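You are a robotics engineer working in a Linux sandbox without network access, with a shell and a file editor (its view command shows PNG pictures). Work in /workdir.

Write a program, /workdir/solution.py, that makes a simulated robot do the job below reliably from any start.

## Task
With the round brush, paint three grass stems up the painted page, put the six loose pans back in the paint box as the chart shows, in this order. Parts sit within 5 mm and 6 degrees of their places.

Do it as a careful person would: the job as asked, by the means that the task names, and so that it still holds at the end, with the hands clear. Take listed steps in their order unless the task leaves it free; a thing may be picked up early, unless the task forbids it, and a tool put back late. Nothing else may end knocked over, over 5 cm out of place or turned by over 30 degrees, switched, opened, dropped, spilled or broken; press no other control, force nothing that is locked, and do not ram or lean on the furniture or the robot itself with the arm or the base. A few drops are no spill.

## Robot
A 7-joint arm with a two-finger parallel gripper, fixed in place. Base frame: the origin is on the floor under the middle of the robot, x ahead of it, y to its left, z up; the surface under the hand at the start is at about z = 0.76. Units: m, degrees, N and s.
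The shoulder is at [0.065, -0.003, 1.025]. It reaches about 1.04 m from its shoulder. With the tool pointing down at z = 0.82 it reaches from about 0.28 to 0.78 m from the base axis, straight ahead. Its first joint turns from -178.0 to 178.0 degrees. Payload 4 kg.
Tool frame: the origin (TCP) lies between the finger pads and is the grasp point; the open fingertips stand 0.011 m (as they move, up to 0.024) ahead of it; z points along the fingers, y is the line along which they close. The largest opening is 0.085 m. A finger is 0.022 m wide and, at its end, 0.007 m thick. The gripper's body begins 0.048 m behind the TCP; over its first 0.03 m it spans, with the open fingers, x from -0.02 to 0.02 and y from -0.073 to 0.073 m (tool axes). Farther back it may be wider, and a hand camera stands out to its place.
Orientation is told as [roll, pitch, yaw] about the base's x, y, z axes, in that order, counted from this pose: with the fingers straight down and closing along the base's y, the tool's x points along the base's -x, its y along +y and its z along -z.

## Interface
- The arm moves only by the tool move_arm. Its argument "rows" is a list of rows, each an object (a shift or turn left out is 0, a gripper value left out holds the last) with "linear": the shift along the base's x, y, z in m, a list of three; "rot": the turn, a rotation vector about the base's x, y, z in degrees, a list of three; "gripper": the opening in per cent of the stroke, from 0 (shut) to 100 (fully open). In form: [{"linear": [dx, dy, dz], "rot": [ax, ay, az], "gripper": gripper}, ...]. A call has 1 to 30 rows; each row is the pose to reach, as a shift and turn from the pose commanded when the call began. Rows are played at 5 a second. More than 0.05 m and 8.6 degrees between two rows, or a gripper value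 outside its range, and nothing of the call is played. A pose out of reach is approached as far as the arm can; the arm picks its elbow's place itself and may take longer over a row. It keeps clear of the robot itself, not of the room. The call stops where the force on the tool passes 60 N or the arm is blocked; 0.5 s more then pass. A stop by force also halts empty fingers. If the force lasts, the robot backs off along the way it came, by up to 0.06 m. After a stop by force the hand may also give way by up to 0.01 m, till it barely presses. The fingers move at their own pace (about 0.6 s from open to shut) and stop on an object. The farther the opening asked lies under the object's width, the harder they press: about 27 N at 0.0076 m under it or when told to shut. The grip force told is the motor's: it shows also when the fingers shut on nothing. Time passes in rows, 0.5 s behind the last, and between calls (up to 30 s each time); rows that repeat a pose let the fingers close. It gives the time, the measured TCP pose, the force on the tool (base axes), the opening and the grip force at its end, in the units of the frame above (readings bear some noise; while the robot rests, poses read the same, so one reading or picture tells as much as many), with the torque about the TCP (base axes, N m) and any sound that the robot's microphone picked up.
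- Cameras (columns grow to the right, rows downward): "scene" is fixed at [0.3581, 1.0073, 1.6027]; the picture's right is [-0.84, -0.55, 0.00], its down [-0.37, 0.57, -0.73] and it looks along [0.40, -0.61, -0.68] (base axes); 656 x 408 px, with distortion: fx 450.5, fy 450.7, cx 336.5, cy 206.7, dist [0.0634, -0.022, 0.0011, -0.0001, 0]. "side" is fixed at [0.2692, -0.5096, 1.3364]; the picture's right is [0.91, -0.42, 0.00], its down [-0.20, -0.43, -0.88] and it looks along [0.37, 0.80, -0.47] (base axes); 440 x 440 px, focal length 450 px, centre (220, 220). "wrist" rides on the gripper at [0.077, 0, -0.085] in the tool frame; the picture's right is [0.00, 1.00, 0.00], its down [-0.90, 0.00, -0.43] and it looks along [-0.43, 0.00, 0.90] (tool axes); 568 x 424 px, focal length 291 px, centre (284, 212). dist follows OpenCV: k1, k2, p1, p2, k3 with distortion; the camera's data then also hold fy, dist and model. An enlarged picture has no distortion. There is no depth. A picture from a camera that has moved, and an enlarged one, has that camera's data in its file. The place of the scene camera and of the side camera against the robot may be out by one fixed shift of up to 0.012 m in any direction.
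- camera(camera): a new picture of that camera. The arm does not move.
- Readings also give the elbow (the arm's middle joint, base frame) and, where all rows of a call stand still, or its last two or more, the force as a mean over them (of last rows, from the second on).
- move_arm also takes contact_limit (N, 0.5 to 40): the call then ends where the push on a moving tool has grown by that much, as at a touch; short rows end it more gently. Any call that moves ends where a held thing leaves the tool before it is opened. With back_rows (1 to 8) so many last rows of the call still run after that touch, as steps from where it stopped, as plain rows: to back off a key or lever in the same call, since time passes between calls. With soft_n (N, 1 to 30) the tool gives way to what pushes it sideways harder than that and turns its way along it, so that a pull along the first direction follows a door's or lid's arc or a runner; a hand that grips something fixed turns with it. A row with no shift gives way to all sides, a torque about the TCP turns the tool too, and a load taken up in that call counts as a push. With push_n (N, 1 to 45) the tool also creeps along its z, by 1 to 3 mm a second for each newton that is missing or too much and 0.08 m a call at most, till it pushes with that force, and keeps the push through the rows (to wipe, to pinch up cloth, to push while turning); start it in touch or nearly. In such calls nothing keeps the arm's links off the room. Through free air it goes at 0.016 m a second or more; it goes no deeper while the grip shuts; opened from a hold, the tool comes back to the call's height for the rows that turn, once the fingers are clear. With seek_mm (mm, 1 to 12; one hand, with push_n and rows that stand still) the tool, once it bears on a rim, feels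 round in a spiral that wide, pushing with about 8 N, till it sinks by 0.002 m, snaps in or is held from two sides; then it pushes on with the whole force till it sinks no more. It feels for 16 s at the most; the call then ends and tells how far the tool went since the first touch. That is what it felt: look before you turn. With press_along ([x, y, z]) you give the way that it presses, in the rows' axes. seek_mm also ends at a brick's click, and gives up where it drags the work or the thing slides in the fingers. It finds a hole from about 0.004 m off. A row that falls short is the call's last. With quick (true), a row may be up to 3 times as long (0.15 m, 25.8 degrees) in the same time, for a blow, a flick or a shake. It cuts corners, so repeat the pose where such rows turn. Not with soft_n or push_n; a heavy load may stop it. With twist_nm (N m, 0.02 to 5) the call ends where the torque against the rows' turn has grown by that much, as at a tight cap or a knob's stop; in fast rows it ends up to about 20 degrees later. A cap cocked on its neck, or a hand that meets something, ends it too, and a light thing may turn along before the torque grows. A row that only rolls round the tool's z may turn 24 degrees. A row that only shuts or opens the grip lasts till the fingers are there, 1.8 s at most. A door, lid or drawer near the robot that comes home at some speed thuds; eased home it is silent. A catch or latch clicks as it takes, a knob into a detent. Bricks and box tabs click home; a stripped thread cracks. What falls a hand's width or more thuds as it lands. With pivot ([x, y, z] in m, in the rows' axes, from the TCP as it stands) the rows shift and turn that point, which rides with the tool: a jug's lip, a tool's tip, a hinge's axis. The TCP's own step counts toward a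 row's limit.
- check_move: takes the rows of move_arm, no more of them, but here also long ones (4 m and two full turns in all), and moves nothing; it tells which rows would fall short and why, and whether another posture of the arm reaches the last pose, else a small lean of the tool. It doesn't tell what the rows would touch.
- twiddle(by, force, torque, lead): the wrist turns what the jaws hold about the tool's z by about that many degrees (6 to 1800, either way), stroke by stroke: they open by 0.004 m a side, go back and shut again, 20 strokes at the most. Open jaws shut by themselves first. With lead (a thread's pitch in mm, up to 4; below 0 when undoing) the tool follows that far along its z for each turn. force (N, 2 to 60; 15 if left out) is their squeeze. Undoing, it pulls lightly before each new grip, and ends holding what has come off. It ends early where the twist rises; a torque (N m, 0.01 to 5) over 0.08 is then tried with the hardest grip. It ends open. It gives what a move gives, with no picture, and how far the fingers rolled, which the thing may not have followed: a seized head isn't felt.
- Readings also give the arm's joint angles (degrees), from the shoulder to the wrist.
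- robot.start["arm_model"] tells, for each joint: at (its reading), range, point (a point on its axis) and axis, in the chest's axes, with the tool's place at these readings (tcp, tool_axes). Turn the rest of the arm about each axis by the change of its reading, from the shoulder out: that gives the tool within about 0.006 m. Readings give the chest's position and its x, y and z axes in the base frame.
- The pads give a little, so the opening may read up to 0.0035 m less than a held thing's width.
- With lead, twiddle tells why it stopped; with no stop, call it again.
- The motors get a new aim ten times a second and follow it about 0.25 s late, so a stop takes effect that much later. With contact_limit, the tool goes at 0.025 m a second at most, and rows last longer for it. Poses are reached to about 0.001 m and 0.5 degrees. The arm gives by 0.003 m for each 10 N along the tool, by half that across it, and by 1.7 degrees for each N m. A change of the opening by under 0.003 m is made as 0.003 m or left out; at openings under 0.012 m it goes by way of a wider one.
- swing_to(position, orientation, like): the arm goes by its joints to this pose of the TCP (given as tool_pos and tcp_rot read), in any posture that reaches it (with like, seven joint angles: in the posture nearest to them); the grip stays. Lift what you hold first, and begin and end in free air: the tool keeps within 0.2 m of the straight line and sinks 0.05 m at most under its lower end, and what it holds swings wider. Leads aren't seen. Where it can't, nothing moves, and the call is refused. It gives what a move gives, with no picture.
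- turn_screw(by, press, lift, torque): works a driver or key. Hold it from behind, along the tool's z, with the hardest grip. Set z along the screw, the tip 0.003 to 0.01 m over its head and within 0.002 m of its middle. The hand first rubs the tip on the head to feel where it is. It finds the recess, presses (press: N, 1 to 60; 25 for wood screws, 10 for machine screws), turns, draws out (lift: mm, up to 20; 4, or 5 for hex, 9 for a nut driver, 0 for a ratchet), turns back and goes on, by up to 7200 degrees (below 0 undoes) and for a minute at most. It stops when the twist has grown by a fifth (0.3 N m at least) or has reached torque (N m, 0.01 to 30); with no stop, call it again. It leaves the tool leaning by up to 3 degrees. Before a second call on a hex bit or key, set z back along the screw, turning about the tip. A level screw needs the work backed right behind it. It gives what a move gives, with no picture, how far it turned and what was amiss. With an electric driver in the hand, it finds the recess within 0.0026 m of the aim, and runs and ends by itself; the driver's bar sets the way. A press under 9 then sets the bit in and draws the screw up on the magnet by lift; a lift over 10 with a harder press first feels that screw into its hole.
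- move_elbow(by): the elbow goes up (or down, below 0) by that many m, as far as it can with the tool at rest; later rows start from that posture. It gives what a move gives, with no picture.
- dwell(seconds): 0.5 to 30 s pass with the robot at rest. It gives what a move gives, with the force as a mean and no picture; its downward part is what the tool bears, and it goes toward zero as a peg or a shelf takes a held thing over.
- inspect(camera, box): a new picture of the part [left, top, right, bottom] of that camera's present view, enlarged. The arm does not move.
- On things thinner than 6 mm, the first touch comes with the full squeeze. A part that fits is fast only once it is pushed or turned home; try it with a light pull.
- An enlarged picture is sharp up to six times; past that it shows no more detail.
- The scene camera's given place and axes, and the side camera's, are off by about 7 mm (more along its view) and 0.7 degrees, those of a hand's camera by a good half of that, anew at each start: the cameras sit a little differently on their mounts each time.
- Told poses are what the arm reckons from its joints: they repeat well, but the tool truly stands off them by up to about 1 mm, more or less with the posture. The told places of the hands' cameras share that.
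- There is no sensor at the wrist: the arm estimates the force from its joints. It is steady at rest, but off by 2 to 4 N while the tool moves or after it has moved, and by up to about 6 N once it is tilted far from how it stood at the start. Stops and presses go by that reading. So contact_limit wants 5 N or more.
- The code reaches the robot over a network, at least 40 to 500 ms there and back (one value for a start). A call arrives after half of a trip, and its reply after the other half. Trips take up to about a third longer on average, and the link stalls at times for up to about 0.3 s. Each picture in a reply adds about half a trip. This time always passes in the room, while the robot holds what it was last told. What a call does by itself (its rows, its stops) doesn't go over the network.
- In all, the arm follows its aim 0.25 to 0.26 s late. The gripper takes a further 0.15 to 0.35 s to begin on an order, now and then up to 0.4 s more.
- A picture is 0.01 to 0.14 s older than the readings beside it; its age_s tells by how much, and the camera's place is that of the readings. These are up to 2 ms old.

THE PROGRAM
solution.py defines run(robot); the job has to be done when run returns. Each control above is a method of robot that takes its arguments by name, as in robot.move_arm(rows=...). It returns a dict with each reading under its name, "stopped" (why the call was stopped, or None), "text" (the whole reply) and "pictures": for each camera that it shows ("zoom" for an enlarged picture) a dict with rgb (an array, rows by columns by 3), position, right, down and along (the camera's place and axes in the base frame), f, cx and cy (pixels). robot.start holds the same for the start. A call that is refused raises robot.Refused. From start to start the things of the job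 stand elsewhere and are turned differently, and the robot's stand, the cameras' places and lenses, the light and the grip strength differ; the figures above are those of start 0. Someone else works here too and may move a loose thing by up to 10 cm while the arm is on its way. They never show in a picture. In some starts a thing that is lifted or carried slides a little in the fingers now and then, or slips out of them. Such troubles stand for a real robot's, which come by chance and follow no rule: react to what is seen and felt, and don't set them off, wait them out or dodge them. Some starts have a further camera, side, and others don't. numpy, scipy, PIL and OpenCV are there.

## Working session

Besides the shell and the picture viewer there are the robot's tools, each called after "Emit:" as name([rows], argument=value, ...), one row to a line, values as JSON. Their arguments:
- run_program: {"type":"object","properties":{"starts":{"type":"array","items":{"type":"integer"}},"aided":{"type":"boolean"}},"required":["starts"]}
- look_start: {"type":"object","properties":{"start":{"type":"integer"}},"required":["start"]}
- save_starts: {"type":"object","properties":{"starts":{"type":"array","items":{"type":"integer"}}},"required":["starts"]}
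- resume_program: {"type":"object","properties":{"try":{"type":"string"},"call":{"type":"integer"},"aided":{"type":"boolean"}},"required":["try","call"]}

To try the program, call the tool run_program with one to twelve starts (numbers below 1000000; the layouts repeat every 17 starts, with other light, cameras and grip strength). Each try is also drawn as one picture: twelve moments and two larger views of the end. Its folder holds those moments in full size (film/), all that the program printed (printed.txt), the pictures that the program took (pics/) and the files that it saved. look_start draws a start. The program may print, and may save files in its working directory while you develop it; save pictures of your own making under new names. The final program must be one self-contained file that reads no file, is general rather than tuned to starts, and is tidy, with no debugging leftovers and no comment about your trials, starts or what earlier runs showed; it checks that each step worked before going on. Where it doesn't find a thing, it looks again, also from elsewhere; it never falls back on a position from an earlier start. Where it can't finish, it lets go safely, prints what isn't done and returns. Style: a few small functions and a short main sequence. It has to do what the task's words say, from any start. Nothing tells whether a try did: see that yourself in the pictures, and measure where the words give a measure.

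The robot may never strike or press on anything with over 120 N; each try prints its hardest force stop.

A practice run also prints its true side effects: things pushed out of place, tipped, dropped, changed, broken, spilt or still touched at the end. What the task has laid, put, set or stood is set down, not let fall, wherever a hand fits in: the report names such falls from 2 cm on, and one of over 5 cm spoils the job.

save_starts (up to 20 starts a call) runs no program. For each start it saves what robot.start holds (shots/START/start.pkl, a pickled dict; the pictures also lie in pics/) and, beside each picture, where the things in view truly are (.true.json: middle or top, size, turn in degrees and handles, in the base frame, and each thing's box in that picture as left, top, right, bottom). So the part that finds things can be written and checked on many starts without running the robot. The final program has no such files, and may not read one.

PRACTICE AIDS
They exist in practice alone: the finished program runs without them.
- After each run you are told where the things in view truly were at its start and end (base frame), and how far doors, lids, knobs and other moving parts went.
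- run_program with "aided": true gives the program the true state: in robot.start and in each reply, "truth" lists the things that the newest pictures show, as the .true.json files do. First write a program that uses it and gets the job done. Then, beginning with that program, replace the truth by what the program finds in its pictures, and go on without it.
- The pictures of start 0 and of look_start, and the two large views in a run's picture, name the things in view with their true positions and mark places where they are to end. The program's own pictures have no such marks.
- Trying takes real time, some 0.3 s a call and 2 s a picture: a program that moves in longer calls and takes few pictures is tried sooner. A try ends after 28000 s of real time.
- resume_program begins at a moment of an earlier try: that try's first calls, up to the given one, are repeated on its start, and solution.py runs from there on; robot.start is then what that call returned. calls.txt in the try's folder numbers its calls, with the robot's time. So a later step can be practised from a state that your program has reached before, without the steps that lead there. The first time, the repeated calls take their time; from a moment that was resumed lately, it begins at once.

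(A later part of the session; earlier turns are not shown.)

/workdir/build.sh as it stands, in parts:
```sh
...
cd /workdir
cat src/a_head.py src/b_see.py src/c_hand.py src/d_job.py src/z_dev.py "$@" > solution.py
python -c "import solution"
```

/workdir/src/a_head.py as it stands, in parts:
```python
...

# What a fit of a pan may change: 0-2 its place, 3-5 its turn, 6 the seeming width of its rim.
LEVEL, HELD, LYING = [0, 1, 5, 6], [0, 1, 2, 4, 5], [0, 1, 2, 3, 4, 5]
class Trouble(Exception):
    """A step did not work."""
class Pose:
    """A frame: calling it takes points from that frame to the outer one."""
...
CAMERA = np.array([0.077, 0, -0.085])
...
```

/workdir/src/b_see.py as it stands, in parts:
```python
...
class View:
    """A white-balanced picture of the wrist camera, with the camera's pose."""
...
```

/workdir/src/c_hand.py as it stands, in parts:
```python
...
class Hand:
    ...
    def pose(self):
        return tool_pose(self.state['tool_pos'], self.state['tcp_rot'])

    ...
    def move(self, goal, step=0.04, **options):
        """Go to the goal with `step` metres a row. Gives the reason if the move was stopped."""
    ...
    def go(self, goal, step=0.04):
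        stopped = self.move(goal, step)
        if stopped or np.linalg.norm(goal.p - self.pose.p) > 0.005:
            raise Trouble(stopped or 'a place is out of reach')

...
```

```bash
cd /workdir && cat src/c_hand.py && cat src/d_job.py && cat src/z_dev.py && cat off.py && ls runs | tail -30
```

```text
# ---------------------------------------------------------------- moving

class Hand:
    """The robot's tool, moved in straight lines from its measured pose."""

    def __init__(self, robot):
        self.robot, self.state, self.mount = robot, robot.start, Pose()

    @property
    def pose(self):
        return tool_pose(self.state['tool_pos'], self.state['tcp_rot'])

    @property
    def gap(self):
        return self.state['finger_gap']

    def play(self, rows, **options):
        self.state = self.robot.move_arm(rows=rows, **options)
        return self.state['stopped']

    def move(self, goal, step=0.04, **options):
        """Go to the goal with `step` metres a row. Gives the reason if the move was stopped."""
        while True:
            shift = goal.p - self.pose.p
            turn = Rotation.from_matrix(goal.R @ self.pose.R.T).as_rotvec(degrees=True)
            count = int(max(np.linalg.norm(shift) / step, np.linalg.norm(turn) / 8)) + 1
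            parts = np.arange(1, min(count, 30) + 1) / count
            stopped = self.play([{'linear': list(k * shift), 'rot': list(k * turn)} for k in parts], **options)
            if stopped or count <= 30 or np.linalg.norm(goal.p - self.pose.p) > np.linalg.norm(shift) * (1 - parts[-1] / 2) + 0.01:
                return stopped

    def go(self, goal, step=0.04):
        stopped = self.move(goal, step)
        if stopped or np.linalg.norm(goal.p - self.pose.p) > 0.005:
            raise Trouble(stopped or 'a place is out of reach')

    def settle(self, goal):
        """Go to the goal and take out what is left of the error."""
        self.go(goal, 0.015)
        for _ in range(4):
            if np.linalg.norm((goal.p - self.pose.p)[:2]) > 0.0004:
                self.go(goal)

    def feel_down(self, z, step=0.0005):
        """Sink gently to the height z. Tells whether the tool touched something on the way."""
        return bool(self.move(self.pose.up(z - self.pose.p[2]), step, contact_limit=5))

    def rise(self, z):
        if self.pose.p[2] < z - 0.002:
            self.move(self.pose.up(z - self.pose.p[2]), 0.02)

    def swing(self, goal, wrist):
        """Go by the joints, to the elbow-up posture whose last three joints are nearest to `wrist`."""
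        rpy = Rotation.from_matrix((goal @ Pose(rpy=(0, 180, 0))).R).as_euler('xyz', degrees=True)
        bearing = np.degrees(np.arctan2(goal.p[1], goal.p[0]))
        self.state = self.robot.swing_to(position=list(goal.p), orientation=list(rpy), like=[bearing, 45, 0, 70, *wrist])
        self.go(goal)

    def grip(self, gap):
        self.play([{'gripper': min(100, gap / 0.00085)}] * 3)

    def look(self, around=None, size=0):
        """A picture of the wrist camera; with a pose and a size, enlarged on that rectangle."""
        if around is None:
            picture = self.robot.camera(camera='wrist')['pictures']['wrist']
            return View(picture, self.mount, self.gap)
        whole = self.robot.start['pictures']['wrist']
        camera = self.pose @ tool_pose(self.robot.start['tool_pos'], self.robot.start['tcp_rot']).inv() @ View(whole, self.mount, 0).camera
        corners = camera.inv()(around(lattice(size, np.asarray(size) / 2))).reshape(-1, 3)
        pixels = corners[:, :2] / corners[:, 2:] * whole['f'] + [whole['cx'], whole['cy']]
        frame = np.array(whole['rgb'].shape[1::-1])
        extent = frame * np.clip((np.ptp(pixels, axis=0) / frame).max(), 1 / 6, 1)
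        corner = np.clip((pixels.min(0) + pixels.max(0) - extent) / 2, 0, frame - extent)
        reply = self.robot.inspect(camera='wrist', box=[int(x) for x in (*corner, *(corner + extent))])
        return View(reply['pictures']['zoom'], self.mount, self.gap)

    def view_from(self, target, distance, tilt=20, yaw=180):
        """Move so that the target lies in the middle of what the fingers leave free of the picture."""
        turned = tool_pose(target, (0, tilt, yaw))
        self.move(turned @ Pose(-CAMERA - distance * np.array([-0.2, 0, 0.98])))


# ---------------------------------------------------------------- finding the things

class Desk:
    """Where the things stand, and which colour belongs in which empty cell."""

    def __init__(self, hand):
        hand.rise(1.0)
        hand.grip(0.085)
        hand.swing(tool_pose([0.66, 0.22, 1.14], (0, 25, 180)), (0, 70, -20))
        self.survey = [hand.look()]
        self.box = self.search(hand, 'paint box', 0.6, lambda view: spot_box(view, (0.7, 0.2)))
        self.study_box(hand)
        self.page = self.search(hand, 'painted page', 0.5, lambda view: spot_page(
            view, level((0.7, 0.3, PAPER)), 0.35, range(-24, 25, 2)))
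        self.jar = self.search(hand, 'water jar', 0.6, lambda view: spot_jar(view, (0.75, 0.2), 0.45))
        self.study_jar(hand)
        self.study_chart(hand)
        self.study_page(hand)

    def search(self, hand, name, enough, spot):
        """Spot a thing in the pictures from high up, taking more from other places where needed."""
        places = [(0.72, 0.2), (0.6, 0.4), (0.6, 0.0), (0.78, 0.0), (0.72, 0.42)]
        for k, place in enumerate(places):
            if k == len(self.survey):
                hand.view_from([*place, TABLE], 0.48)
                self.survey.append(hand.look())
            pose, score = spot(self.survey[k])
            log(name, k, pose.p, pose.yaw, score)
            if score > enough:
                return pose
        raise Trouble(f'the {name} was not found')

    def study_box(self, hand):
        views = []
        for tilt, yaw in (5, 180), (30, 180), (22, 240):
            hand.view_from(self.box.p, 0.29, tilt, self.box.yaw + yaw)
            views.append(hand.look(self.box, BOX))
        hand.mount, self.box = calibrate(views, self.box)
        for view in views + self.survey:
            view.camera = view.camera @ hand.mount
        self.colours, self.filled = read_cells(views + self.survey, self.box)
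        greenness = np.where(self.filled, self.colours @ [-2, 1, -1], -1)
        self.green = cell_pose(self.box, np.unravel_index(greenness.argmax(), greenness.shape))
        log('box', self.box.p, self.box.yaw, 'green', self.green.p)

    def study_jar(self, hand):
        hand.view_from(self.jar.p, 0.40, 35)
        jar, score = spot_jar(hand.look(), self.jar.p, 0.05)
        log('jar', jar.p, score)
        if score > 0.6:
            self.jar = jar

    def study_chart(self, hand):
        for bearing in 20, 35, 5, -15:
            hand.move(Pose(rpy=(0, 0, bearing)) @ tool_pose([0.83, 0, 1.26], (0, 60, 180)))
            self.chart, score = read_chart(hand.look(), self.colours, self.filled)
            log('chart', score)
            if score > 0.85:
                return
        raise Trouble('the chart was not found')

    def study_page(self, hand):
        for tilt in 20, 25, 15:
            hand.view_from(self.page.p, 0.42, tilt, 180 + self.page.yaw + 10)
            page, score = spot_page(hand.look(), self.page, 0.08, np.arange(-3, 3.1, 0.5))
            log('page', page.p, page.yaw, score)
            shift, self.page = np.linalg.norm(page.p - self.page.p), page
            if score > 0.5 and shift < 0.03:
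                return
        raise Trouble('the painted page does not show clearly')

    def clear_spot(self, near, radius):
        """The bare place on the table that is nearest to the given one."""
        view, points = self.survey[0], level(near, z=TABLE)(lattice(0.5, 0.004))
        rgb = view.colours(points, 0.004)
        bare = (np.maximum(ink(rgb), colourfulness(rgb)) < 0.5) & view.sees(points) & ~footprint(self.page, PAGE + 0.02)(points)
        room = cv2.distanceTransform(bare.astype(np.uint8), cv2.DIST_L2, 3) * 0.004
        cost = np.linalg.norm(points[..., :2] - near[:2], axis=-1) + 20 * np.maximum(0, radius - room)
        return points.reshape(-1, 3)[cost.argmin()]


# ---------------------------------------------------------------- painting

def go_midway(hand, desk):
    """Go to a pose over the box from which the wrist can bend either way."""
    hand.move(facing_out(desk.box.p, 0.62, 0.97, 20))


def facing_out(towards, reach, z, tilt):
    """A pose of the tool that lies in the arm's own plane."""
    bearing = np.degrees(np.arctan2(towards[1], towards[0] - SHOULDER[0]))
    return level(SHOULDER, bearing, 0) @ tool_pose([reach, 0, z], (0, tilt, 180))


def find_brush(hand, desk, near):
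    """Look for the brush round a place, and then further off."""
    for shift, distance in ((0, 0, 0), 0.33), ((-0.06, -0.06, 0), 0.45), ((0.06, 0, 0), 0.45):
        hand.view_from(near + shift, distance, 15, 195)
        brush, score = spot_brush(hand.look(), level(near, z=BRUSH_AXIS), 0.18, range(0, 180, 4), 0.002)
        log('brush', brush.p, brush.yaw, score)
        if score > 0.7:
            view = hand.look(brush, [0.24, 0.08])
            found = [spot_brush(view, brush, 0.03, np.arange(-3, 3.1, 0.5) + way, 0.0007) for way in (0, 180)]
            log('  ', [(b.p, b.yaw, s) for b, s in found])
            return max(found, key=lambda pair: pair[1])[0]
    raise Trouble('the round brush was not found')


def take_brush(hand, desk):
    """Grip the brush by its belly and lift it. Gives the pose that it lay in."""
    near = desk.page([-PAGE[0] / 2, 0, 0])
    for _ in range(4):
        brush = find_brush(hand, desk, near)
        hand.swing((brush @ Pose([-0.09, 0, 0.14]) @ BRUSH_GRIP), (-20, 65, -115))
        hand.move(brush @ Pose([-0.01, 0, 0.06]) @ BRUSH_GRIP)
        again, score = spot_brush(hand.look(), brush, 0.02, np.arange(-4, 4.1, 0.5), 0.0007)
        log('brush again', again.p, again.yaw, score)
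        near = brush.p
        if score > 0.7:
            brush = again
            hand.grip(0.03)
            hand.go((brush @ BRUSH_GRIP).up(0.015))
            hand.feel_down((brush @ BRUSH_GRIP).p[2], 0.002)
            hand.grip(0)
            hand.rise(0.92)
            if holds_brush(hand):
                return brush
        hand.grip(0.085)
        hand.rise(0.92)
    raise Trouble('the round brush could not be picked up')


def holds_brush(hand):
    return 0.006 < hand.gap < 0.015


class Brush:
    """The brush in the hand, held upright and moved by its tip."""

    def __init__(self, hand, desk):
        self.hand, self.desk, self.swivel = hand, desk, 0
        self.rest = take_brush(hand, desk)
        go_midway(hand, desk)
        hand.move(facing_out(desk.box.p, 0.72, 0.98, 73))

    def tool(self, tip, facing):
        return Pose(tip, (0, 93, facing + 180)) @ held_tip(self.swivel).inv()

    def go(self, tip, facing, step=0.04):
        self.hand.go(self.tool(tip, facing), step)

    def check(self, facing):
        """See how the brush sits in the fingers."""
        hand = self.hand
        self.swivel = brush_swivel(hand.look(hand.pose @ held_tip(0) @ Pose(rpy=(0, 90, 0)), [0.08, 0.02]), hand.pose)

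    def touch(self, point, facing):
        """Set the tip down on a point; gives the height at which it met something."""
        self.go(point + [0, 0, 0.04], facing)
        self.go(point + [0, 0, 0.008], facing, 0.02)
        if not self.hand.feel_down(self.hand.pose.p[2] - 0.02):
            raise Trouble('the brush met nothing')
        z = (self.hand.pose @ held_tip(self.swivel)).p[2]
        log('touch', z - point[2])
        return z

    def wet(self):
        """Swish the brush in the jar."""
        jar, green = self.desk.jar.p, self.desk.green
        between = (jar + green.p) / 2
        self.go([*green.p[:2], OVER_JARS], 15)
        self.go([*between[:2], OVER_JARS], 15)
        self.check(15)
        self.go([*jar[:2], OVER_JARS], 15)
        self.go([*jar[:2], WATER - 0.014], 15, 0.015)
        self.hand.play([{'linear': [0, 0.008 * np.sin(k * np.pi / 4), 0]} for k in range(1, 17)])
        self.go([*jar[:2], OVER_JARS], 15, 0.02)
        self.go([*between[:2], OVER_JARS], 15)

    def load(self):
        """Wet the brush and rub it in the green pan."""
        green = self.desk.green
        self.wet()
        self.go([*green.p[:2], OVER_JARS], 15)
        self.touch(np.array([*green.p[:2], PAINT]), 15)
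        for _ in range(2):
            self.hand.play([{'linear': list(green.R[:, 1] * 0.004 * np.sin(k * np.pi / 4))} for k in range(1, 25)])
        self.hand.rise(self.hand.pose.p[2] + 0.05)

    def stroke(self, foot, head):
        """Draw a line; gives the share of it that shows on the page afterwards."""
        line = level((foot + head) / 2, self.desk.page.yaw)
        watch = line([-0.08 - STEM / 2, -0.13, 0.05])
        self.go(watch, 70)
        before = self.hand.look(line, [STEM + 0.02, 0.04])
        lift = self.touch(foot, 75) - PAPER - 0.001
        self.go(foot + [0, 0, lift], 75)
        self.go(head + [0, 0, lift], 75, 0.006)
        self.hand.rise(self.hand.pose.p[2] + 0.04)
        self.go(watch, 70)
        return painted_share(before, self.hand.look(line, [STEM + 0.02, 0.04]), line)

    def put_back(self):
        self.wet()
        self.check(15)
        hand, lying = self.hand, self.rest @ Pose([BRUSH_LENGTH / 2, 0, 0]) @ held_tip(self.swivel).inv()
        hand.move(facing_out(self.desk.box.p, 0.72, 0.98, 73))
        go_midway(hand, self.desk)
        hand.move(lying @ Pose([0.07, 0, -0.12]))
        hand.go(lying.up(0.02))
        hand.feel_down(lying.p[2], 0.001)
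        hand.grip(0.03)
        hand.rise(0.92)
        hand.grip(0.085)


STEM = 0.135


def painted_share(before, after, line):
    points = line(lattice([STEM - 0.01, 0.03], 0.001))
    old, new = (view.colours(points, 0.002)[..., 0] for view in (before, after))
    change = abs(new / np.median(new / old) - old)
    return (cv2.dilate(change, np.ones((3, 7))) > 0.06).mean(0).max()


def paint_stems(hand, desk):
    brush = Brush(hand, desk)
    for across in -0.06, -0.02, 0.02:
        foot, head = desk.page([[0.028 - PAGE[0] / 2, across, 0], [0.028 + STEM - PAGE[0] / 2, across, 0]])
        brush.load()
        log('stem', brush.stroke(foot, head))
    brush.put_back()


# ---------------------------------------------------------------- putting the pans back

def sort_pans(hand, desk):
    """Which loose pan belongs in which empty cell, as {cell: (pose, colour)}."""
    cells, pans = [tuple(cell) for cell in np.argwhere(~desk.filled)], []
    for offset in (-0.21, 0), (-0.26, 0.18), (-0.26, -0.18), (-0.12, -0.2), (-0.12, 0.2):
        centre = desk.box([*offset, 0])
        hand.view_from(centre, 0.38, 0)
        pans += [new for new in loose_pans(hand.look(), centre, [0.2, 0.4], footprint(desk.box, BOX + 0.01))
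                 if all(np.linalg.norm(new[0].p - pan.p) > 0.02 for pan, _ in pans)]
        if len(pans) >= len(cells):
            break
    gaps = np.array([[colour_gap(desk.chart[cell], colour) for _, colour in pans] for cell in cells])
    log(gaps.round())
    return {cells[i]: pans[j] for i, j in zip(*linear_sum_assignment(gaps))}


def find_pan(hand, desk, near, colour):
    for shift, distance in ((0, 0, 0), 0.30), ((-0.08, 0.08, 0), 0.38), ((0, -0.1, 0), 0.38):
        hand.view_from(near + shift, distance, 0)
        pans = loose_pans(hand.look(), near, 0.25, footprint(desk.box, BOX + 0.01))
        pans = sorted((colour_gap(colour, seen), k, pan) for k, (pan, seen) in enumerate(pans))
        if pans and pans[0][0] < 12:
            return pans[0][2]
    raise Trouble('a loose pan was not found')


def holds_pan(hand):
    return abs(hand.gap - PAN[1]) < 0.003


def clear_of(tool, floors):
    """The tool's pose, moved up or down till its two fingertips just clear their floors."""
    tips = tool([FINGER_CORNER + [0, side * PAN[1] / 2, 0] for side in (1, -1)])
    return tool.up((np.asarray(floors) + 0.0007 - tips[:, 2]).max())


def take_pan(hand, desk, pan, colour):
    """Grip a pan by the top of its ends and lift it."""
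    for _ in range(4):
        hand.go((pan @ PAN_GRIP).up(0.04))
        hand.grip(0.056)
        view = hand.look(pan, [0.05, 0.07])
        seen, share = fit_pan(view, pan, 0.004)
        log('pan', seen.p, seen.yaw, share, colour_gap(colour, paint_colour(view, seen)))
        if share > 0.6 and colour_gap(colour, paint_colour(view, seen)) < 15:
            hand.go((seen @ PAN_GRIP).up(0.007), 0.02)
            hand.feel_down((seen @ PAN_GRIP).p[2], 0.002)
            hand.grip(PAN[1] - 0.008)
            grip = seen.inv() @ hand.pose
            hand.rise(hand.pose.p[2] + 0.026)
            if holds_pan(hand):
                return grip
        hand.grip(0.085)
        hand.rise(0.88)
        pan = find_pan(hand, desk, pan.p, colour)
    raise Trouble('a loose pan could not be picked up')


def see_grip(hand, grip):
    """How the held pan sits in the fingers now: the tool's pose in the pan's frame."""
    guess = hand.pose @ grip.inv()
    pan, share = fit_pan(hand.look(guess, [0.045, 0.06]), guess, 0.003, False)
    off = PAN_GRIP @ hand.pose.inv() @ pan
    log('held', (off.p * 1000).round(2), Rotation.from_matrix(off.R).as_euler('xyz', degrees=True).round(1), share)
    if share < 0.5 or not holds_pan(hand):
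        raise Trouble('the pan slipped in the fingers')
    return pan.inv() @ hand.pose


def free_place(view, desk, cell):
    """The middle of the room that the pans round a cell leave, and towards which end its column is open."""
    place = cell_pose(desk.box, cell)
    offset, open_end = np.zeros(3), 0
    for axis in 0, 1:
        sides = []
        for way in 1, -1:
            other = np.array(cell) - way * np.eye(2, dtype=int)[axis]
            if not 0 <= other[axis] < desk.filled.shape[axis]:
                continue
            if desk.filled[tuple(other)]:
                pan, share = fit_pan(view, cell_pose(desk.box, other), 0.004)
                log('    ', axis, way, (place.inv()(pan.p)[:2] * 1000).round(1), round(pan.yaw, 1), round(share, 2))
                sides.append(place.inv()(pan.p)[axis] - way * PITCH[axis] if share > 0.5 else 0)
            elif axis == 0:
                open_end = way
        offset[axis] = np.mean(sides or 0)
    return place @ Pose(offset), open_end


def seat_pan(hand, desk, cell, grip):
    """Lower the held pan into its cell. Where the next cell is empty too, go in there and close the column up."""
    place = cell_pose(desk.box, cell)
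    hand.go(place @ Pose([-0.065, 0, 0.023]) @ grip, 0.03)
    place, open_end = free_place(hand.look(place, [0.085, 0.145]), desk, cell)
    wall = {0: 1, COLUMNS - 1: -1}.get(cell[1], 0)
    floors = [BOX_RIM if wall == side else PAN_TOPS for side in (-1, 1)]
    entry = place @ Pose([0.003 * open_end, 0, 0], (7 * wall, 0, 0))
    for _ in range(5):
        hand.go((entry @ grip).up(0.018))
        grip = see_grip(hand, grip)
        hand.settle((entry @ grip).up(0.0115 + 0.003 * abs(wall)))
        low = clear_of(entry @ grip, floors)
        touched = hand.feel_down(low.p[2])
        before, grip = grip, see_grip(hand, grip)
        miss = (low @ before.inv()).inv() @ hand.pose @ grip.inv()
        log('in', touched, (hand.pose.p - low.p) * 1000, miss.p * 1000, miss.tilt)
        if miss.p[2] < 0.002 and miss.tilt < 4:
            break
        hand.rise(hand.pose.p[2] + 0.008)
    else:
        raise Trouble('a pan does not go into its cell')
    if open_end:
        hand.move(Pose(hand.pose.p - 0.0046 * open_end * place.R[:, 0], R=hand.pose.R), 0.001)
    hand.grip(PAN[1] + 0.005)
    hand.rise(hand.pose.p[2] + 0.022)
    pan, share = fit_pan(hand.look(place, [0.05, 0.07]), place, 0.004, False)
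    log('seated', (place.inv()(pan.p) * 1000).round(1), round(pan.tilt, 1), round(pan.yaw - place.yaw, 1), share)
    desk.filled[cell] = True


def put_pans_back(hand, desk):
    go_midway(hand, desk)
    for cell, (pan, colour) in sort_pans(hand, desk).items():
        log('cell', *cell)
        seat_pan(hand, desk, cell, take_pan(hand, desk, pan, colour))


def run(robot):
    hand = Hand(robot)
    try:
        desk = Desk(hand)
        paint_stems(hand, desk)
        put_pans_back(hand, desk)
    except Trouble as trouble:
        print('Not done:', trouble)
        hand.look()
        robot.camera(camera='scene')
    hand.rise(0.95)


np.set_printoptions(precision=4, suppress=True, linewidth=200)
def log(*a):
    with open('log.txt', 'a') as f:
        print(*[round(float(x), 3) if isinstance(x, (float, np.floating)) else x for x in a], file=f)

_play = Hand.play
def play(self, rows, **o):
    r = _play(self, rows, **o)
    L = self.state
    log('  ~', L['t'], L['tool_pos'], L['tcp_rot'], 'F', L['force'], 'gap', L['finger_gap'], 'q', [round(q) for q in L['joint angles']], (r or '')[:60].replace('the force on the tool changed', 'TOUCH'), 'SHORT' if 'reach' in L['text'] else '', L.get('sound') or '')
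    return r
Hand.play = play
import json, re, cv2, numpy as np, glob
from solution import *
def mount_of(run):
    for l in open(f'runs/{run}/printed.txt'):
        if l.startswith('mount'):
            x = np.array([float(v) for v in re.findall(r'-?\d+\.?\d*', l.split(']')[0])]); return Pose(x[:3]/1000, x[3:6])
def pic(run, n):
    f = glob.glob(f'runs/{run}/pics/{n:03d}_[zw]*.png')[0]
    p = json.load(open(f[:-3]+'json')); p['rgb'] = cv2.imread(f)[:, :, ::-1].copy(); return p
def view(run, n, gap=0.085, mount=None):
    return View(pic(run, n), mount or mount_of(run), gap)
def px(v, P): return v.centre + v.f*v.rays(np.asarray(P))
def draw(v, poses, size=HOLLOW, col=(255,0,255)):
    im = np.ascontiguousarray(np.clip(v.rgb*230,0,255).astype(np.uint8)[:,:,::-1])
    for p in poses:
        c = px(v, p(np.array([[1,1,0],[1,-1,0],[-1,-1,0],[-1,1,0]])*np.append(size/2,0)))-0.5
        cv2.polylines(im, [np.round(c*16).astype(np.int32)], True, col, 1, cv2.LINE_AA, 4)
    return im
def profile(v, pose):
    """position of edges on each side, mm from the middle"""
    out=[]
    for n in ([1,0,0],[-1,0,0],[0,1,0],[0,-1,0]):
        n=np.array(n); t=abs(n[[1,0,2]]); half=(HOLLOW/2)@abs(n[:2]); oth=(HOLLOW/2)@t[:2]
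        d=np.arange(half-0.003,half+0.003,0.00002)
        pts=pose(np.linspace(-.7,.7,20)[:,None,None]*oth*t+d[None,:,None]*n)
        pr=np.median(paleness(v.colours(pts)),0); s=gaussian_filter1d(pr,8,order=1)
        out.append((round(d[s.argmax()]*1000,2), round(d[s.argmin()]*1000,2)))
    return out
def truth0(s, name):
    for cam in ('scene','side','wrist'):
        for f in glob.glob(f'shots/{s%17}/pics/000_{cam}.true.json'):
            for t in json.load(open(f))['things']:
                if t['name']==name: return t
def page_truth(s):
    t=truth0(s,'painted page'); a=-np.array(t['axis']); a=a*np.sign(a[0]); return level(t['centre'], np.degrees(np.arctan2(a[1],a[0])), PAPER)
008_start0
009_start0
010_start0
011_start0
011_start1
011_start10
011_start13
011_start14
011_start16
011_start3
011_start5
011_start8
012_start0
013_start0
014_start0
015_start0
016_start0
016_start1
016_start10
016_start11
016_start2
016_start3
016_start4
016_start5
016_start6
016_start7
016_start8
016_start9
017_start1
018_start1
```

View /workdir/start0/pics/000_scene.png

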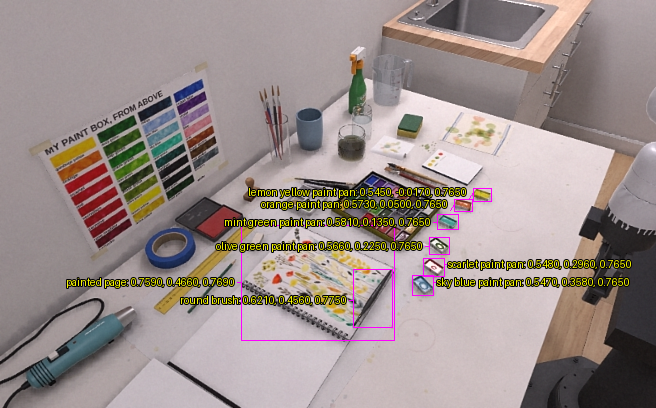

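```bash
cd /workdir && ls runs/016_start11 runs/016_start11/pics | head -90; grep -v '~' runs/016_start11/printed.txt | cut -c1-220 | head -120; cat t13.py; cat mont.py
```

```text
runs/016_start11:
calls.txt
film
film.png
pics
printed.txt
solution.py

runs/016_start11/pics:
000_scene.json
000_scene.png
000_side.json
000_side.png
000_wrist.json
000_wrist.png
005_wrist.json
005_wrist.png
007_zoom.json
007_zoom.png
010_zoom.json
010_zoom.png
012_zoom.json
012_zoom.png
015_wrist.json
015_wrist.png
017_wrist.json
017_wrist.png
020_wrist.json
020_wrist.png
022_wrist.json
022_wrist.png
024_wrist.json
024_wrist.png
025_zoom.json
025_zoom.png
030_wrist.json
030_wrist.png
043_zoom.json
043_zoom.png
064_zoom.json
064_zoom.png
075_zoom.json
075_zoom.png
079_zoom.json
079_zoom.png
097_zoom.json
097_zoom.png
108_zoom.json
108_zoom.png
111_zoom.json
111_zoom.png
129_zoom.json
129_zoom.png
138_zoom.json
138_zoom.png
142_zoom.json
142_zoom.png
148_zoom.json
148_zoom.png
161_wrist.json
161_wrist.png
164_zoom.json
164_zoom.png
171_zoom.json
171_zoom.png
173_zoom.json
173_zoom.png
179_zoom.json
179_zoom.png
184_zoom.json
184_zoom.png
187_zoom.json
187_zoom.png
193_zoom.json
193_zoom.png
195_zoom.json
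195_zoom.png
200_zoom.json
200_zoom.png
203_zoom.json
203_zoom.png
206_zoom.json
206_zoom.png
209_zoom.json
209_zoom.png
212_zoom.json
212_zoom.png
219_zoom.json
219_zoom.png
221_zoom.json
paint box 0 [0.7475 0.2312 0.773 ] -6.0 0.823
mount [-0.2   1.74  2.5  -0.09  0.24  0.08 -5.81 -1.77  0.47] 75 [0.1664 0.8569 0.    ]
floor [0.05 0.06 0.08 0.08 0.1  0.1  0.31 0.36 0.37] [(3, 2), (2, 2), (5, 1), (6, 1), (2, 0), (1, 0), (7, 3), (2, 3), (6, 3)]
box [0.7416 0.2301 0.773 ] -5.526 green [0.7843 0.2485 0.773 ]
painted page 0 [0.7508 0.4779 0.769 ] 3.0 0.557
water jar 0 [0.954 0.065 0.806] 0.0 0.722
jar [0.957 0.065 0.806] 0.832
chart 0.973
page [0.7552 0.508  0.769 ] 1.0 0.687
page [0.7552 0.508  0.769 ] 2.0 0.708
brush [0.6144 0.5011 0.775 ] 92.0 0.948
   [(array([0.6151, 0.5004, 0.775 ]), np.float64(91.5), np.float32(0.9247252)), (array([0.6153, 0.4941, 0.775 ]), np.float64(-88.50000000000001), np.float32(0.8708019))]
brush again [0.6151 0.5011 0.775 ] 91.5 0.901
swivel -1.5
touch -0.004
touch -0.004
stem 1.0
swivel 1.0
touch -0.004
touch -0.004
stem 1.0
swivel 0.75
touch -0.004
touch -0.004
stem 1.0
swivel 4.0
swivel 3.5
[[130.   9.  67.  21. 160.  51.]
 [151.  20.  88.   7. 139.  72.]
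 [ 17. 147.  76. 163.  58. 101.]
 [ 21. 115.  43. 131.  90.  70.]
 [ 78.  58.  15.  74. 148.  30.]
 [ 91.  44.  29.  59. 162.  17.]]
cell 1 0
pan [0.5651 0.1377 0.77  ] 99.457 0.857 12.14
     0 1 [26.9 -0.2] -5.3 1.0
     1 -1 [  0.5 -45.2] -5.7 0.93
held [-1.29  1.87 -1.44] [-0.8  0.6  0.1] 0.893
held [-1.8   1.58 -1.47] [-0.9  0.6  0.1] 0.893
in False [ 0.2287 -0.1881  0.4175] [-0.2196 -0.4439  0.3829] 0.254
seated [ 1.  -0.2 -0.6] 0.3 -0.7 0.821
cell 2 0
pan [0.5582 0.3377 0.77  ] 95.66 1.0 4.101
     0 1 [27.  -0.8] -6.3 1.0
     0 -1 [-26.9   2.6] -5.5 1.0
     1 -1 [  0.9 -44.3] -6.2 1.0
held [-1.51  0.64 -1.55] [ 0.4  0.6 -0.2] 0.964
held [-1.39  1.19 -1.44] [ 0.3  0.6 -0.2] 1.0
in True [-0.019  -0.3539  4.9188] [0.0963 0.949  5.039 ] 0.333
held [-1.42  1.56 -0.59] [ 0.3  0.7 -0.2] 1.0
held [-1.23  1.74 -1.41] [ 0.4  0.7 -0.2] 1.0
in False [-0.032  -0.4196  0.4635] [ 0.256  -0.0835 -0.3027] 0.469
seated [ 0.1  1.2 -0.9] 0.4 -0.4 1.0
cell 2 2
pan [0.5523 0.4208 0.77  ] 93.639 1.0 4.249
     0 1 [27.8 -1.6] -5.9 1.0
     1 1 [ 1.2 44.9] -6.3 1.0
     1 -1 [  0.8 -44.6] -5.6 1.0
held [-1.47  1.98 -0.8 ] [0.7 0.9 0.2] 1.0
held [-1.43  1.62 -1.2 ] [0.1 0.7 0.3] 0.964
in False [ 0.4822 -0.1494  0.2529] [ 0.5186 -0.3807 -0.1347] 0.395
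seated [ 1.7 -0.2 -0.2] 0.9 -0.3 1.0
cell 3 2
pan [0.5685 0.197  0.77  ] 90.058 1.0 9.052
     0 1 [28.5 -0.3] -5.7 1.0
     0 -1 [-26.4   0.5] -5.4 1.0
     1 1 [ 0.4 46.9] -5.5 0.96
     1 -1 [  0.7 -43.9] -5.6 1.0
held [-1.27  1.51 -1.6 ] [-0.3  0.5  0.1] 0.929
held [-1.6   1.57 -1.46] [0.1 0.3 0.1] 0.929
in True [ 0.0028 -0.2696  0.1321] [-0.3238 -0.1699  0.2731] 0.489
seated [-0.6 -0.2 -0.6] 0.5 0.3 0.929
cell 5 1
pan [0.559  0.2608 0.77  ] 107.562 0.857 7.009
     0 1 [27.  2.] -5.3 0.89
     1 1 [-0.2 44.9] -5.3 1.0
     1 -1 [  0.1 -44. ] -5.4 0.96
held [-1.47  1.43 -1.66] [ 3.9  1.8 -0.5] 0.964
held [-1.42  1.59 -1.68] [ 2.7  1.7 -0.3] 0.964
in False [-0.2191  0.6575  0.2393] [-0.1692  0.7544  0.2024] 1.269
seated [ 1.3 -0.2  0.2] 2.8 0.3 0.964
cell 6 1
pan [0.5508 0.0584 0.77  ] 104.785 0.964 10.06
     0 1 [27.2 -0.2] -4.9 1.0
     0 -1 [-27.1   1.2] -5.2 1.0
     1 1 [-0.3 46.3] -5.4 1.0
     1 -1 [ -0.  -44.3] -5.2 1.0
held [-0.94  1.73 -1.23] [ 0.4  1.2 -0.2] 0.929
held [-0.75  1.62 -1.2 ] [ 0.2  0.9 -0.2] 0.857
in False [ 0.0171 -0.4368 -0.0402] [ 0.2119 -0.474  -0.0033] 0.172
seated [ 4.7  0.6 10.5] 35.3 -4.1 0.25
from off import *
import os, old_sol, sys
def boxof(r):
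    l=[l for l in open(f'runs/{r}/printed.txt') if l.startswith('box')][0]; x=[float(v) for v in re.findall(r'-?\d+\.\d*',l)]; return level(x[:3],x[3])
res={}
for s in (3,10,11):
    r=f'016_start{s}'; box=boxof(r)
    zs=sorted(int(os.path.basename(f)[:3]) for f in glob.glob(f'runs/{r}/pics/*zoom.png'))
    for n in zs:
        v=view(r,n,0.0436)
        if n<140 or v.camera.p[2]>0.935: continue
        for c in np.ndindex(8,4):
            pl=cell_pose(box,c)
            if v.sees(pl(lattice(PAN[:2],PAN[:2]/2))).all() and v.rays(pl.p)[1]<0.0:
                col=paint_colour(v,pl)
                if np.ptp(col)<0.08 and col.mean()>0.3: continue
                a=old_sol.fit_pan(v,pl,0.004)[1]; p,b=fit_pan(v,pl); q,d=fit_pan(v,pl,LYING)
                res.setdefault(c,[]).append((a,b,d,(q.p[2]-PAN_TOPS)*1000,q.tilt))
for c in sorted(res):
    x=np.array(res[c]); print(c,len(x),x[:,:3].mean(0).round(2),x[:,1].min().round(2),'z',x[:,3].min().round(1),x[:,3].max().round(1),'tilt',x[:,4].max().round(1))
import cv2, numpy as np, sys
def montage(ims, cols, out, labels=None):
    h = max(x.shape[0] for x in ims); w = max(x.shape[1] for x in ims)
    rows = -(-len(ims)//cols)
    o = np.zeros((rows*h, cols*w, 3), np.uint8)
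    for i, x in enumerate(ims):
        if x.ndim == 2: x = cv2.cvtColor(x, cv2.COLOR_GRAY2BGR)
        r, c = divmod(i, cols)
        o[r*h:r*h+x.shape[0], c*w:c*w+x.shape[1]] = x
        if labels: cv2.putText(o, str(labels[i]), (c*w+4, r*h+16), 0, 0.55, (0, 0, 255), 2)
    cv2.imwrite(out, o)
if __name__ == '__main__':
    cols = int(sys.argv[1]); sc = float(sys.argv[2]); fs = sys.argv[3:]
    ims = [cv2.resize(cv2.imread(f), None, fx=sc, fy=sc, interpolation=cv2.INTER_AREA if sc < 1 else cv2.INTER_CUBIC) for f in fs]
    montage(ims, cols, '/workdir/v/a.png', [f.split('/')[-1][:-4] for f in fs])
```

```bash
cd /workdir && python mont.py 3 0.8 runs/016_start11/pics/043_zoom.png runs/016_start11/pics/064_zoom.png runs/016_start11/pics/075_zoom.png runs/016_start11/pics/161_wrist.png runs/016_start11/pics/171_zoom.png runs/016_start11/pics/179_zoom.png; time python t13.py; cat runs/016_start11/calls.txt | sed -n 30,80p | cut -c1-150
```

```text
(0, 0) 3 [0.99 0.99 1.  ] 0.96 z -1.0 0.1 tilt 1.3
(0, 1) 3 [0.99 1.   1.  ] 1.0 z -1.4 -0.2 tilt 0.4
(1, 0) 3 [0.94 0.93 0.99] 0.89 z -0.5 0.5 tilt 1.9
(1, 1) 9 [0.93 0.93 0.93] 0.93 z -1.3 0.2 tilt 1.0
(1, 2) 3 [1. 1. 1.] 1.0 z -0.5 0.6 tilt 0.7
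(1, 3) 3 [1. 1. 1.] 1.0 z -1.2 0.2 tilt 0.4
(2, 1) 12 [1. 1. 1.] 1.0 z -1.4 0.4 tilt 1.7
(2, 2) 3 [1. 1. 1.] 1.0 z -0.4 0.5 tilt 0.7
(2, 3) 6 [1. 1. 1.] 1.0 z -0.6 1.3 tilt 1.4
(3, 0) 3 [1. 1. 1.] 1.0 z -1.1 0.2 tilt 1.0
(3, 1) 9 [0.99 0.98 0.98] 0.96 z -0.3 1.6 tilt 1.8
(3, 3) 6 [1. 1. 1.] 1.0 z -0.3 1.3 tilt 1.1
(4, 0) 3 [1.   1.   0.95] 1.0 z -5.8 -1.0 tilt 12.9
(4, 1) 6 [0.92 0.92 0.9 ] 0.89 z -1.6 -0.0 tilt 0.6
(4, 2) 6 [0.98 0.98 0.98] 0.96 z -1.2 0.1 tilt 1.5
(4, 3) 3 [1. 1. 1.] 1.0 z -1.3 0.4 tilt 1.0
(5, 0) 6 [0.99 0.99 1.  ] 0.96 z -1.6 -0.2 tilt 0.5
(5, 1) 3 [0.99 0.99 0.99] 0.96 z -1.1 -0.1 tilt 1.2
(5, 2) 6 [0.94 0.94 0.93] 0.93 z -1.5 -0.2 tilt 0.4
(6, 0) 6 [0.97 0.97 0.96] 0.93 z -1.4 0.1 tilt 0.7
(6, 2) 6 [1. 1. 1.] 1.0 z -1.5 0.1 tilt 1.1
(7, 0) 3 [0.94 0.94 0.9 ] 0.89 z -1.7 0.1 tilt 0.5
(7, 1) 3 [1. 1. 1.] 1.0 z -0.6 0.4 tilt 3.4
(7, 2) 3 [1. 1. 1.] 1.0 z -1.8 -0.0 tilt 1.8
30 59.4 s move_arm
31 63.1 s move_arm
32 65.3 s move_arm
33 66.0 s move_arm
34 67.4 s move_arm
35 67.5 s inspect
36 68.9 s move_arm
37 71.6 s move_arm
38 75.4 s move_arm
39 77.9 s move_arm
40 79.4 s move_arm
41 81.5 s move_arm
42 82.9 s move_arm
43 84.6 s move_arm
44 91.1 s move_arm
45 94.5 s move_arm
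46 99.8 s move_arm
47 105.2 s move_arm
48 106.4 s move_arm
49 108.5 s move_arm
50 108.5 s inspect
51 110.0 s move_arm
52 110.9 s move_arm
53 117.2 s move_arm
54 117.9 s move_arm
55 123.1 s move_arm
56 124.2 s move_arm
57 127.0 s move_arm
58 127.0 s inspect
59 129.0 s move_arm
60 131.2 s move_arm
61 131.2 s inspect
62 133.4 s move_arm
63 135.5 s move_arm
64 139.4 s move_arm
65 141.2 s move_arm
66 142.5 s move_arm
67 144.6 s move_arm
68 146.5 s move_arm
69 147.5 s move_arm
70 153.8 s move_arm
71 159.2 s move_arm
72 164.5 s move_arm
73 165.7 s move_arm
74 167.6 s move_arm
75 167.7 s inspect
76 169.9 s move_arm
77 171.6 s move_arm
78 178.3 s move_arm
79 181.3 s move_arm
80 182.0 s move_arm
real	0m13.765s
user	0m13.804s
sys	0m0.128s
```

View /workdir/v/a.png

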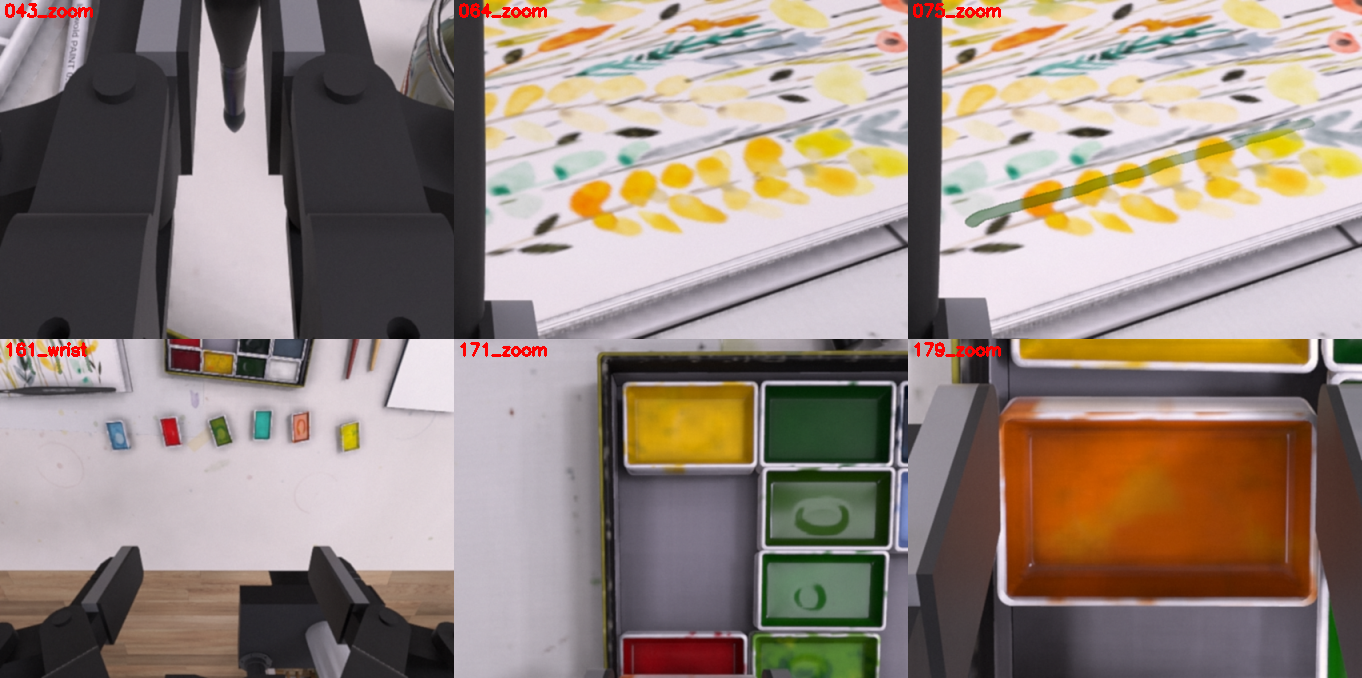

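```bash
cd /workdir && cp -r src src_016 && python - <<'EOF'
import re
# ---- c_hand
s=open('src/c_hand.py').read()
s=s.replace('''    def go(self, goal, step=0.04):
        stopped = self.move(goal, step)
        if stopped or np.linalg.norm(goal.p - self.pose.p) > 0.005:
            raise Trouble(stopped or 'a place is out of reach')
''','''    def go(self, goal, step=0.04, enough=0.005):
        stopped = self.move(goal, step)
        if stopped or np.linalg.norm(goal.p - self.pose.p) > enough:
            raise Trouble(stopped or 'a place is out of reach')
''')
s=s.replace('''        self.state = self.robot.swing_to(position=list(goal.p), orientation=list(rpy), like=[bearing, 45, 0, 70, *wrist])
        self.go(goal)
''','''        with suppress(self.robot.Refused):
            self.state = self.robot.swing_to(position=list(goal.p), orientation=list(rpy),
                                             like=[bearing, 45, 0, 70, *wrist])
        self.go(goal, enough=0.05)
''')
s=s.replace('''            picture = self.robot.camera(camera='wrist')['pictures']['wrist']
            return View(picture, self.mount, self.gap)
''','''            self.state = self.robot.camera(camera='wrist')
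            return View(self.state['pictures']['wrist'], self.mount, self.gap)
''')
s=s.replace('''        reply = self.robot.inspect(camera='wrist', box=[int(x) for x in (*corner, *(corner + extent))])
        return View(reply['pictures']['zoom'], self.mount, self.gap)
''','''        self.state = self.robot.inspect(camera='wrist', box=[int(x) for x in (*corner, *(corner + extent))])
        return View(self.state['pictures']['zoom'], self.mount, self.gap)
''')
s=s.replace("self.move(turned @ Pose(-CAMERA - distance * np.array([-0.2, 0, 0.98])))","self.go(turned @ Pose(-CAMERA - distance * np.array([-0.2, 0, 0.98])), enough=np.inf)")
open('src/c_hand.py','w').write(s)
s=open('src/a_head.py').read()
s=s.replace("import cv2\n","from contextlib import suppress\n\nimport cv2\n")
s=s.replace("# What a fit of a pan","# The stems: how long, how far from the page's lower edge, and where across the page.\nSTEM, STEM_FOOT, LANES = 0.14, 0.028, (-0.06, -0.02, 0.02)\n\n# What a fit of a pan")
open('src/a_head.py','w').write(s)
EOF
grep -n "finger_gap\|tool_pos" runs/016_start11/pics/171_zoom.json | head; cat runs/016_start11/pics/171_zoom.json | head -c 900; grep -n "state\|keys" runs/00*/printed.txt | head
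```

```text
{"position": [0.7945, 0.2925, 0.9208], "right": [-0.0965, -0.9953, -0.0048], "down": [-0.9911, 0.0957, 0.0926], "along": [-0.0917, 0.0137, -0.9957], "f": 544.2, "cx": 295.2, "cy": 354.9, "age_s": 0.021}
```

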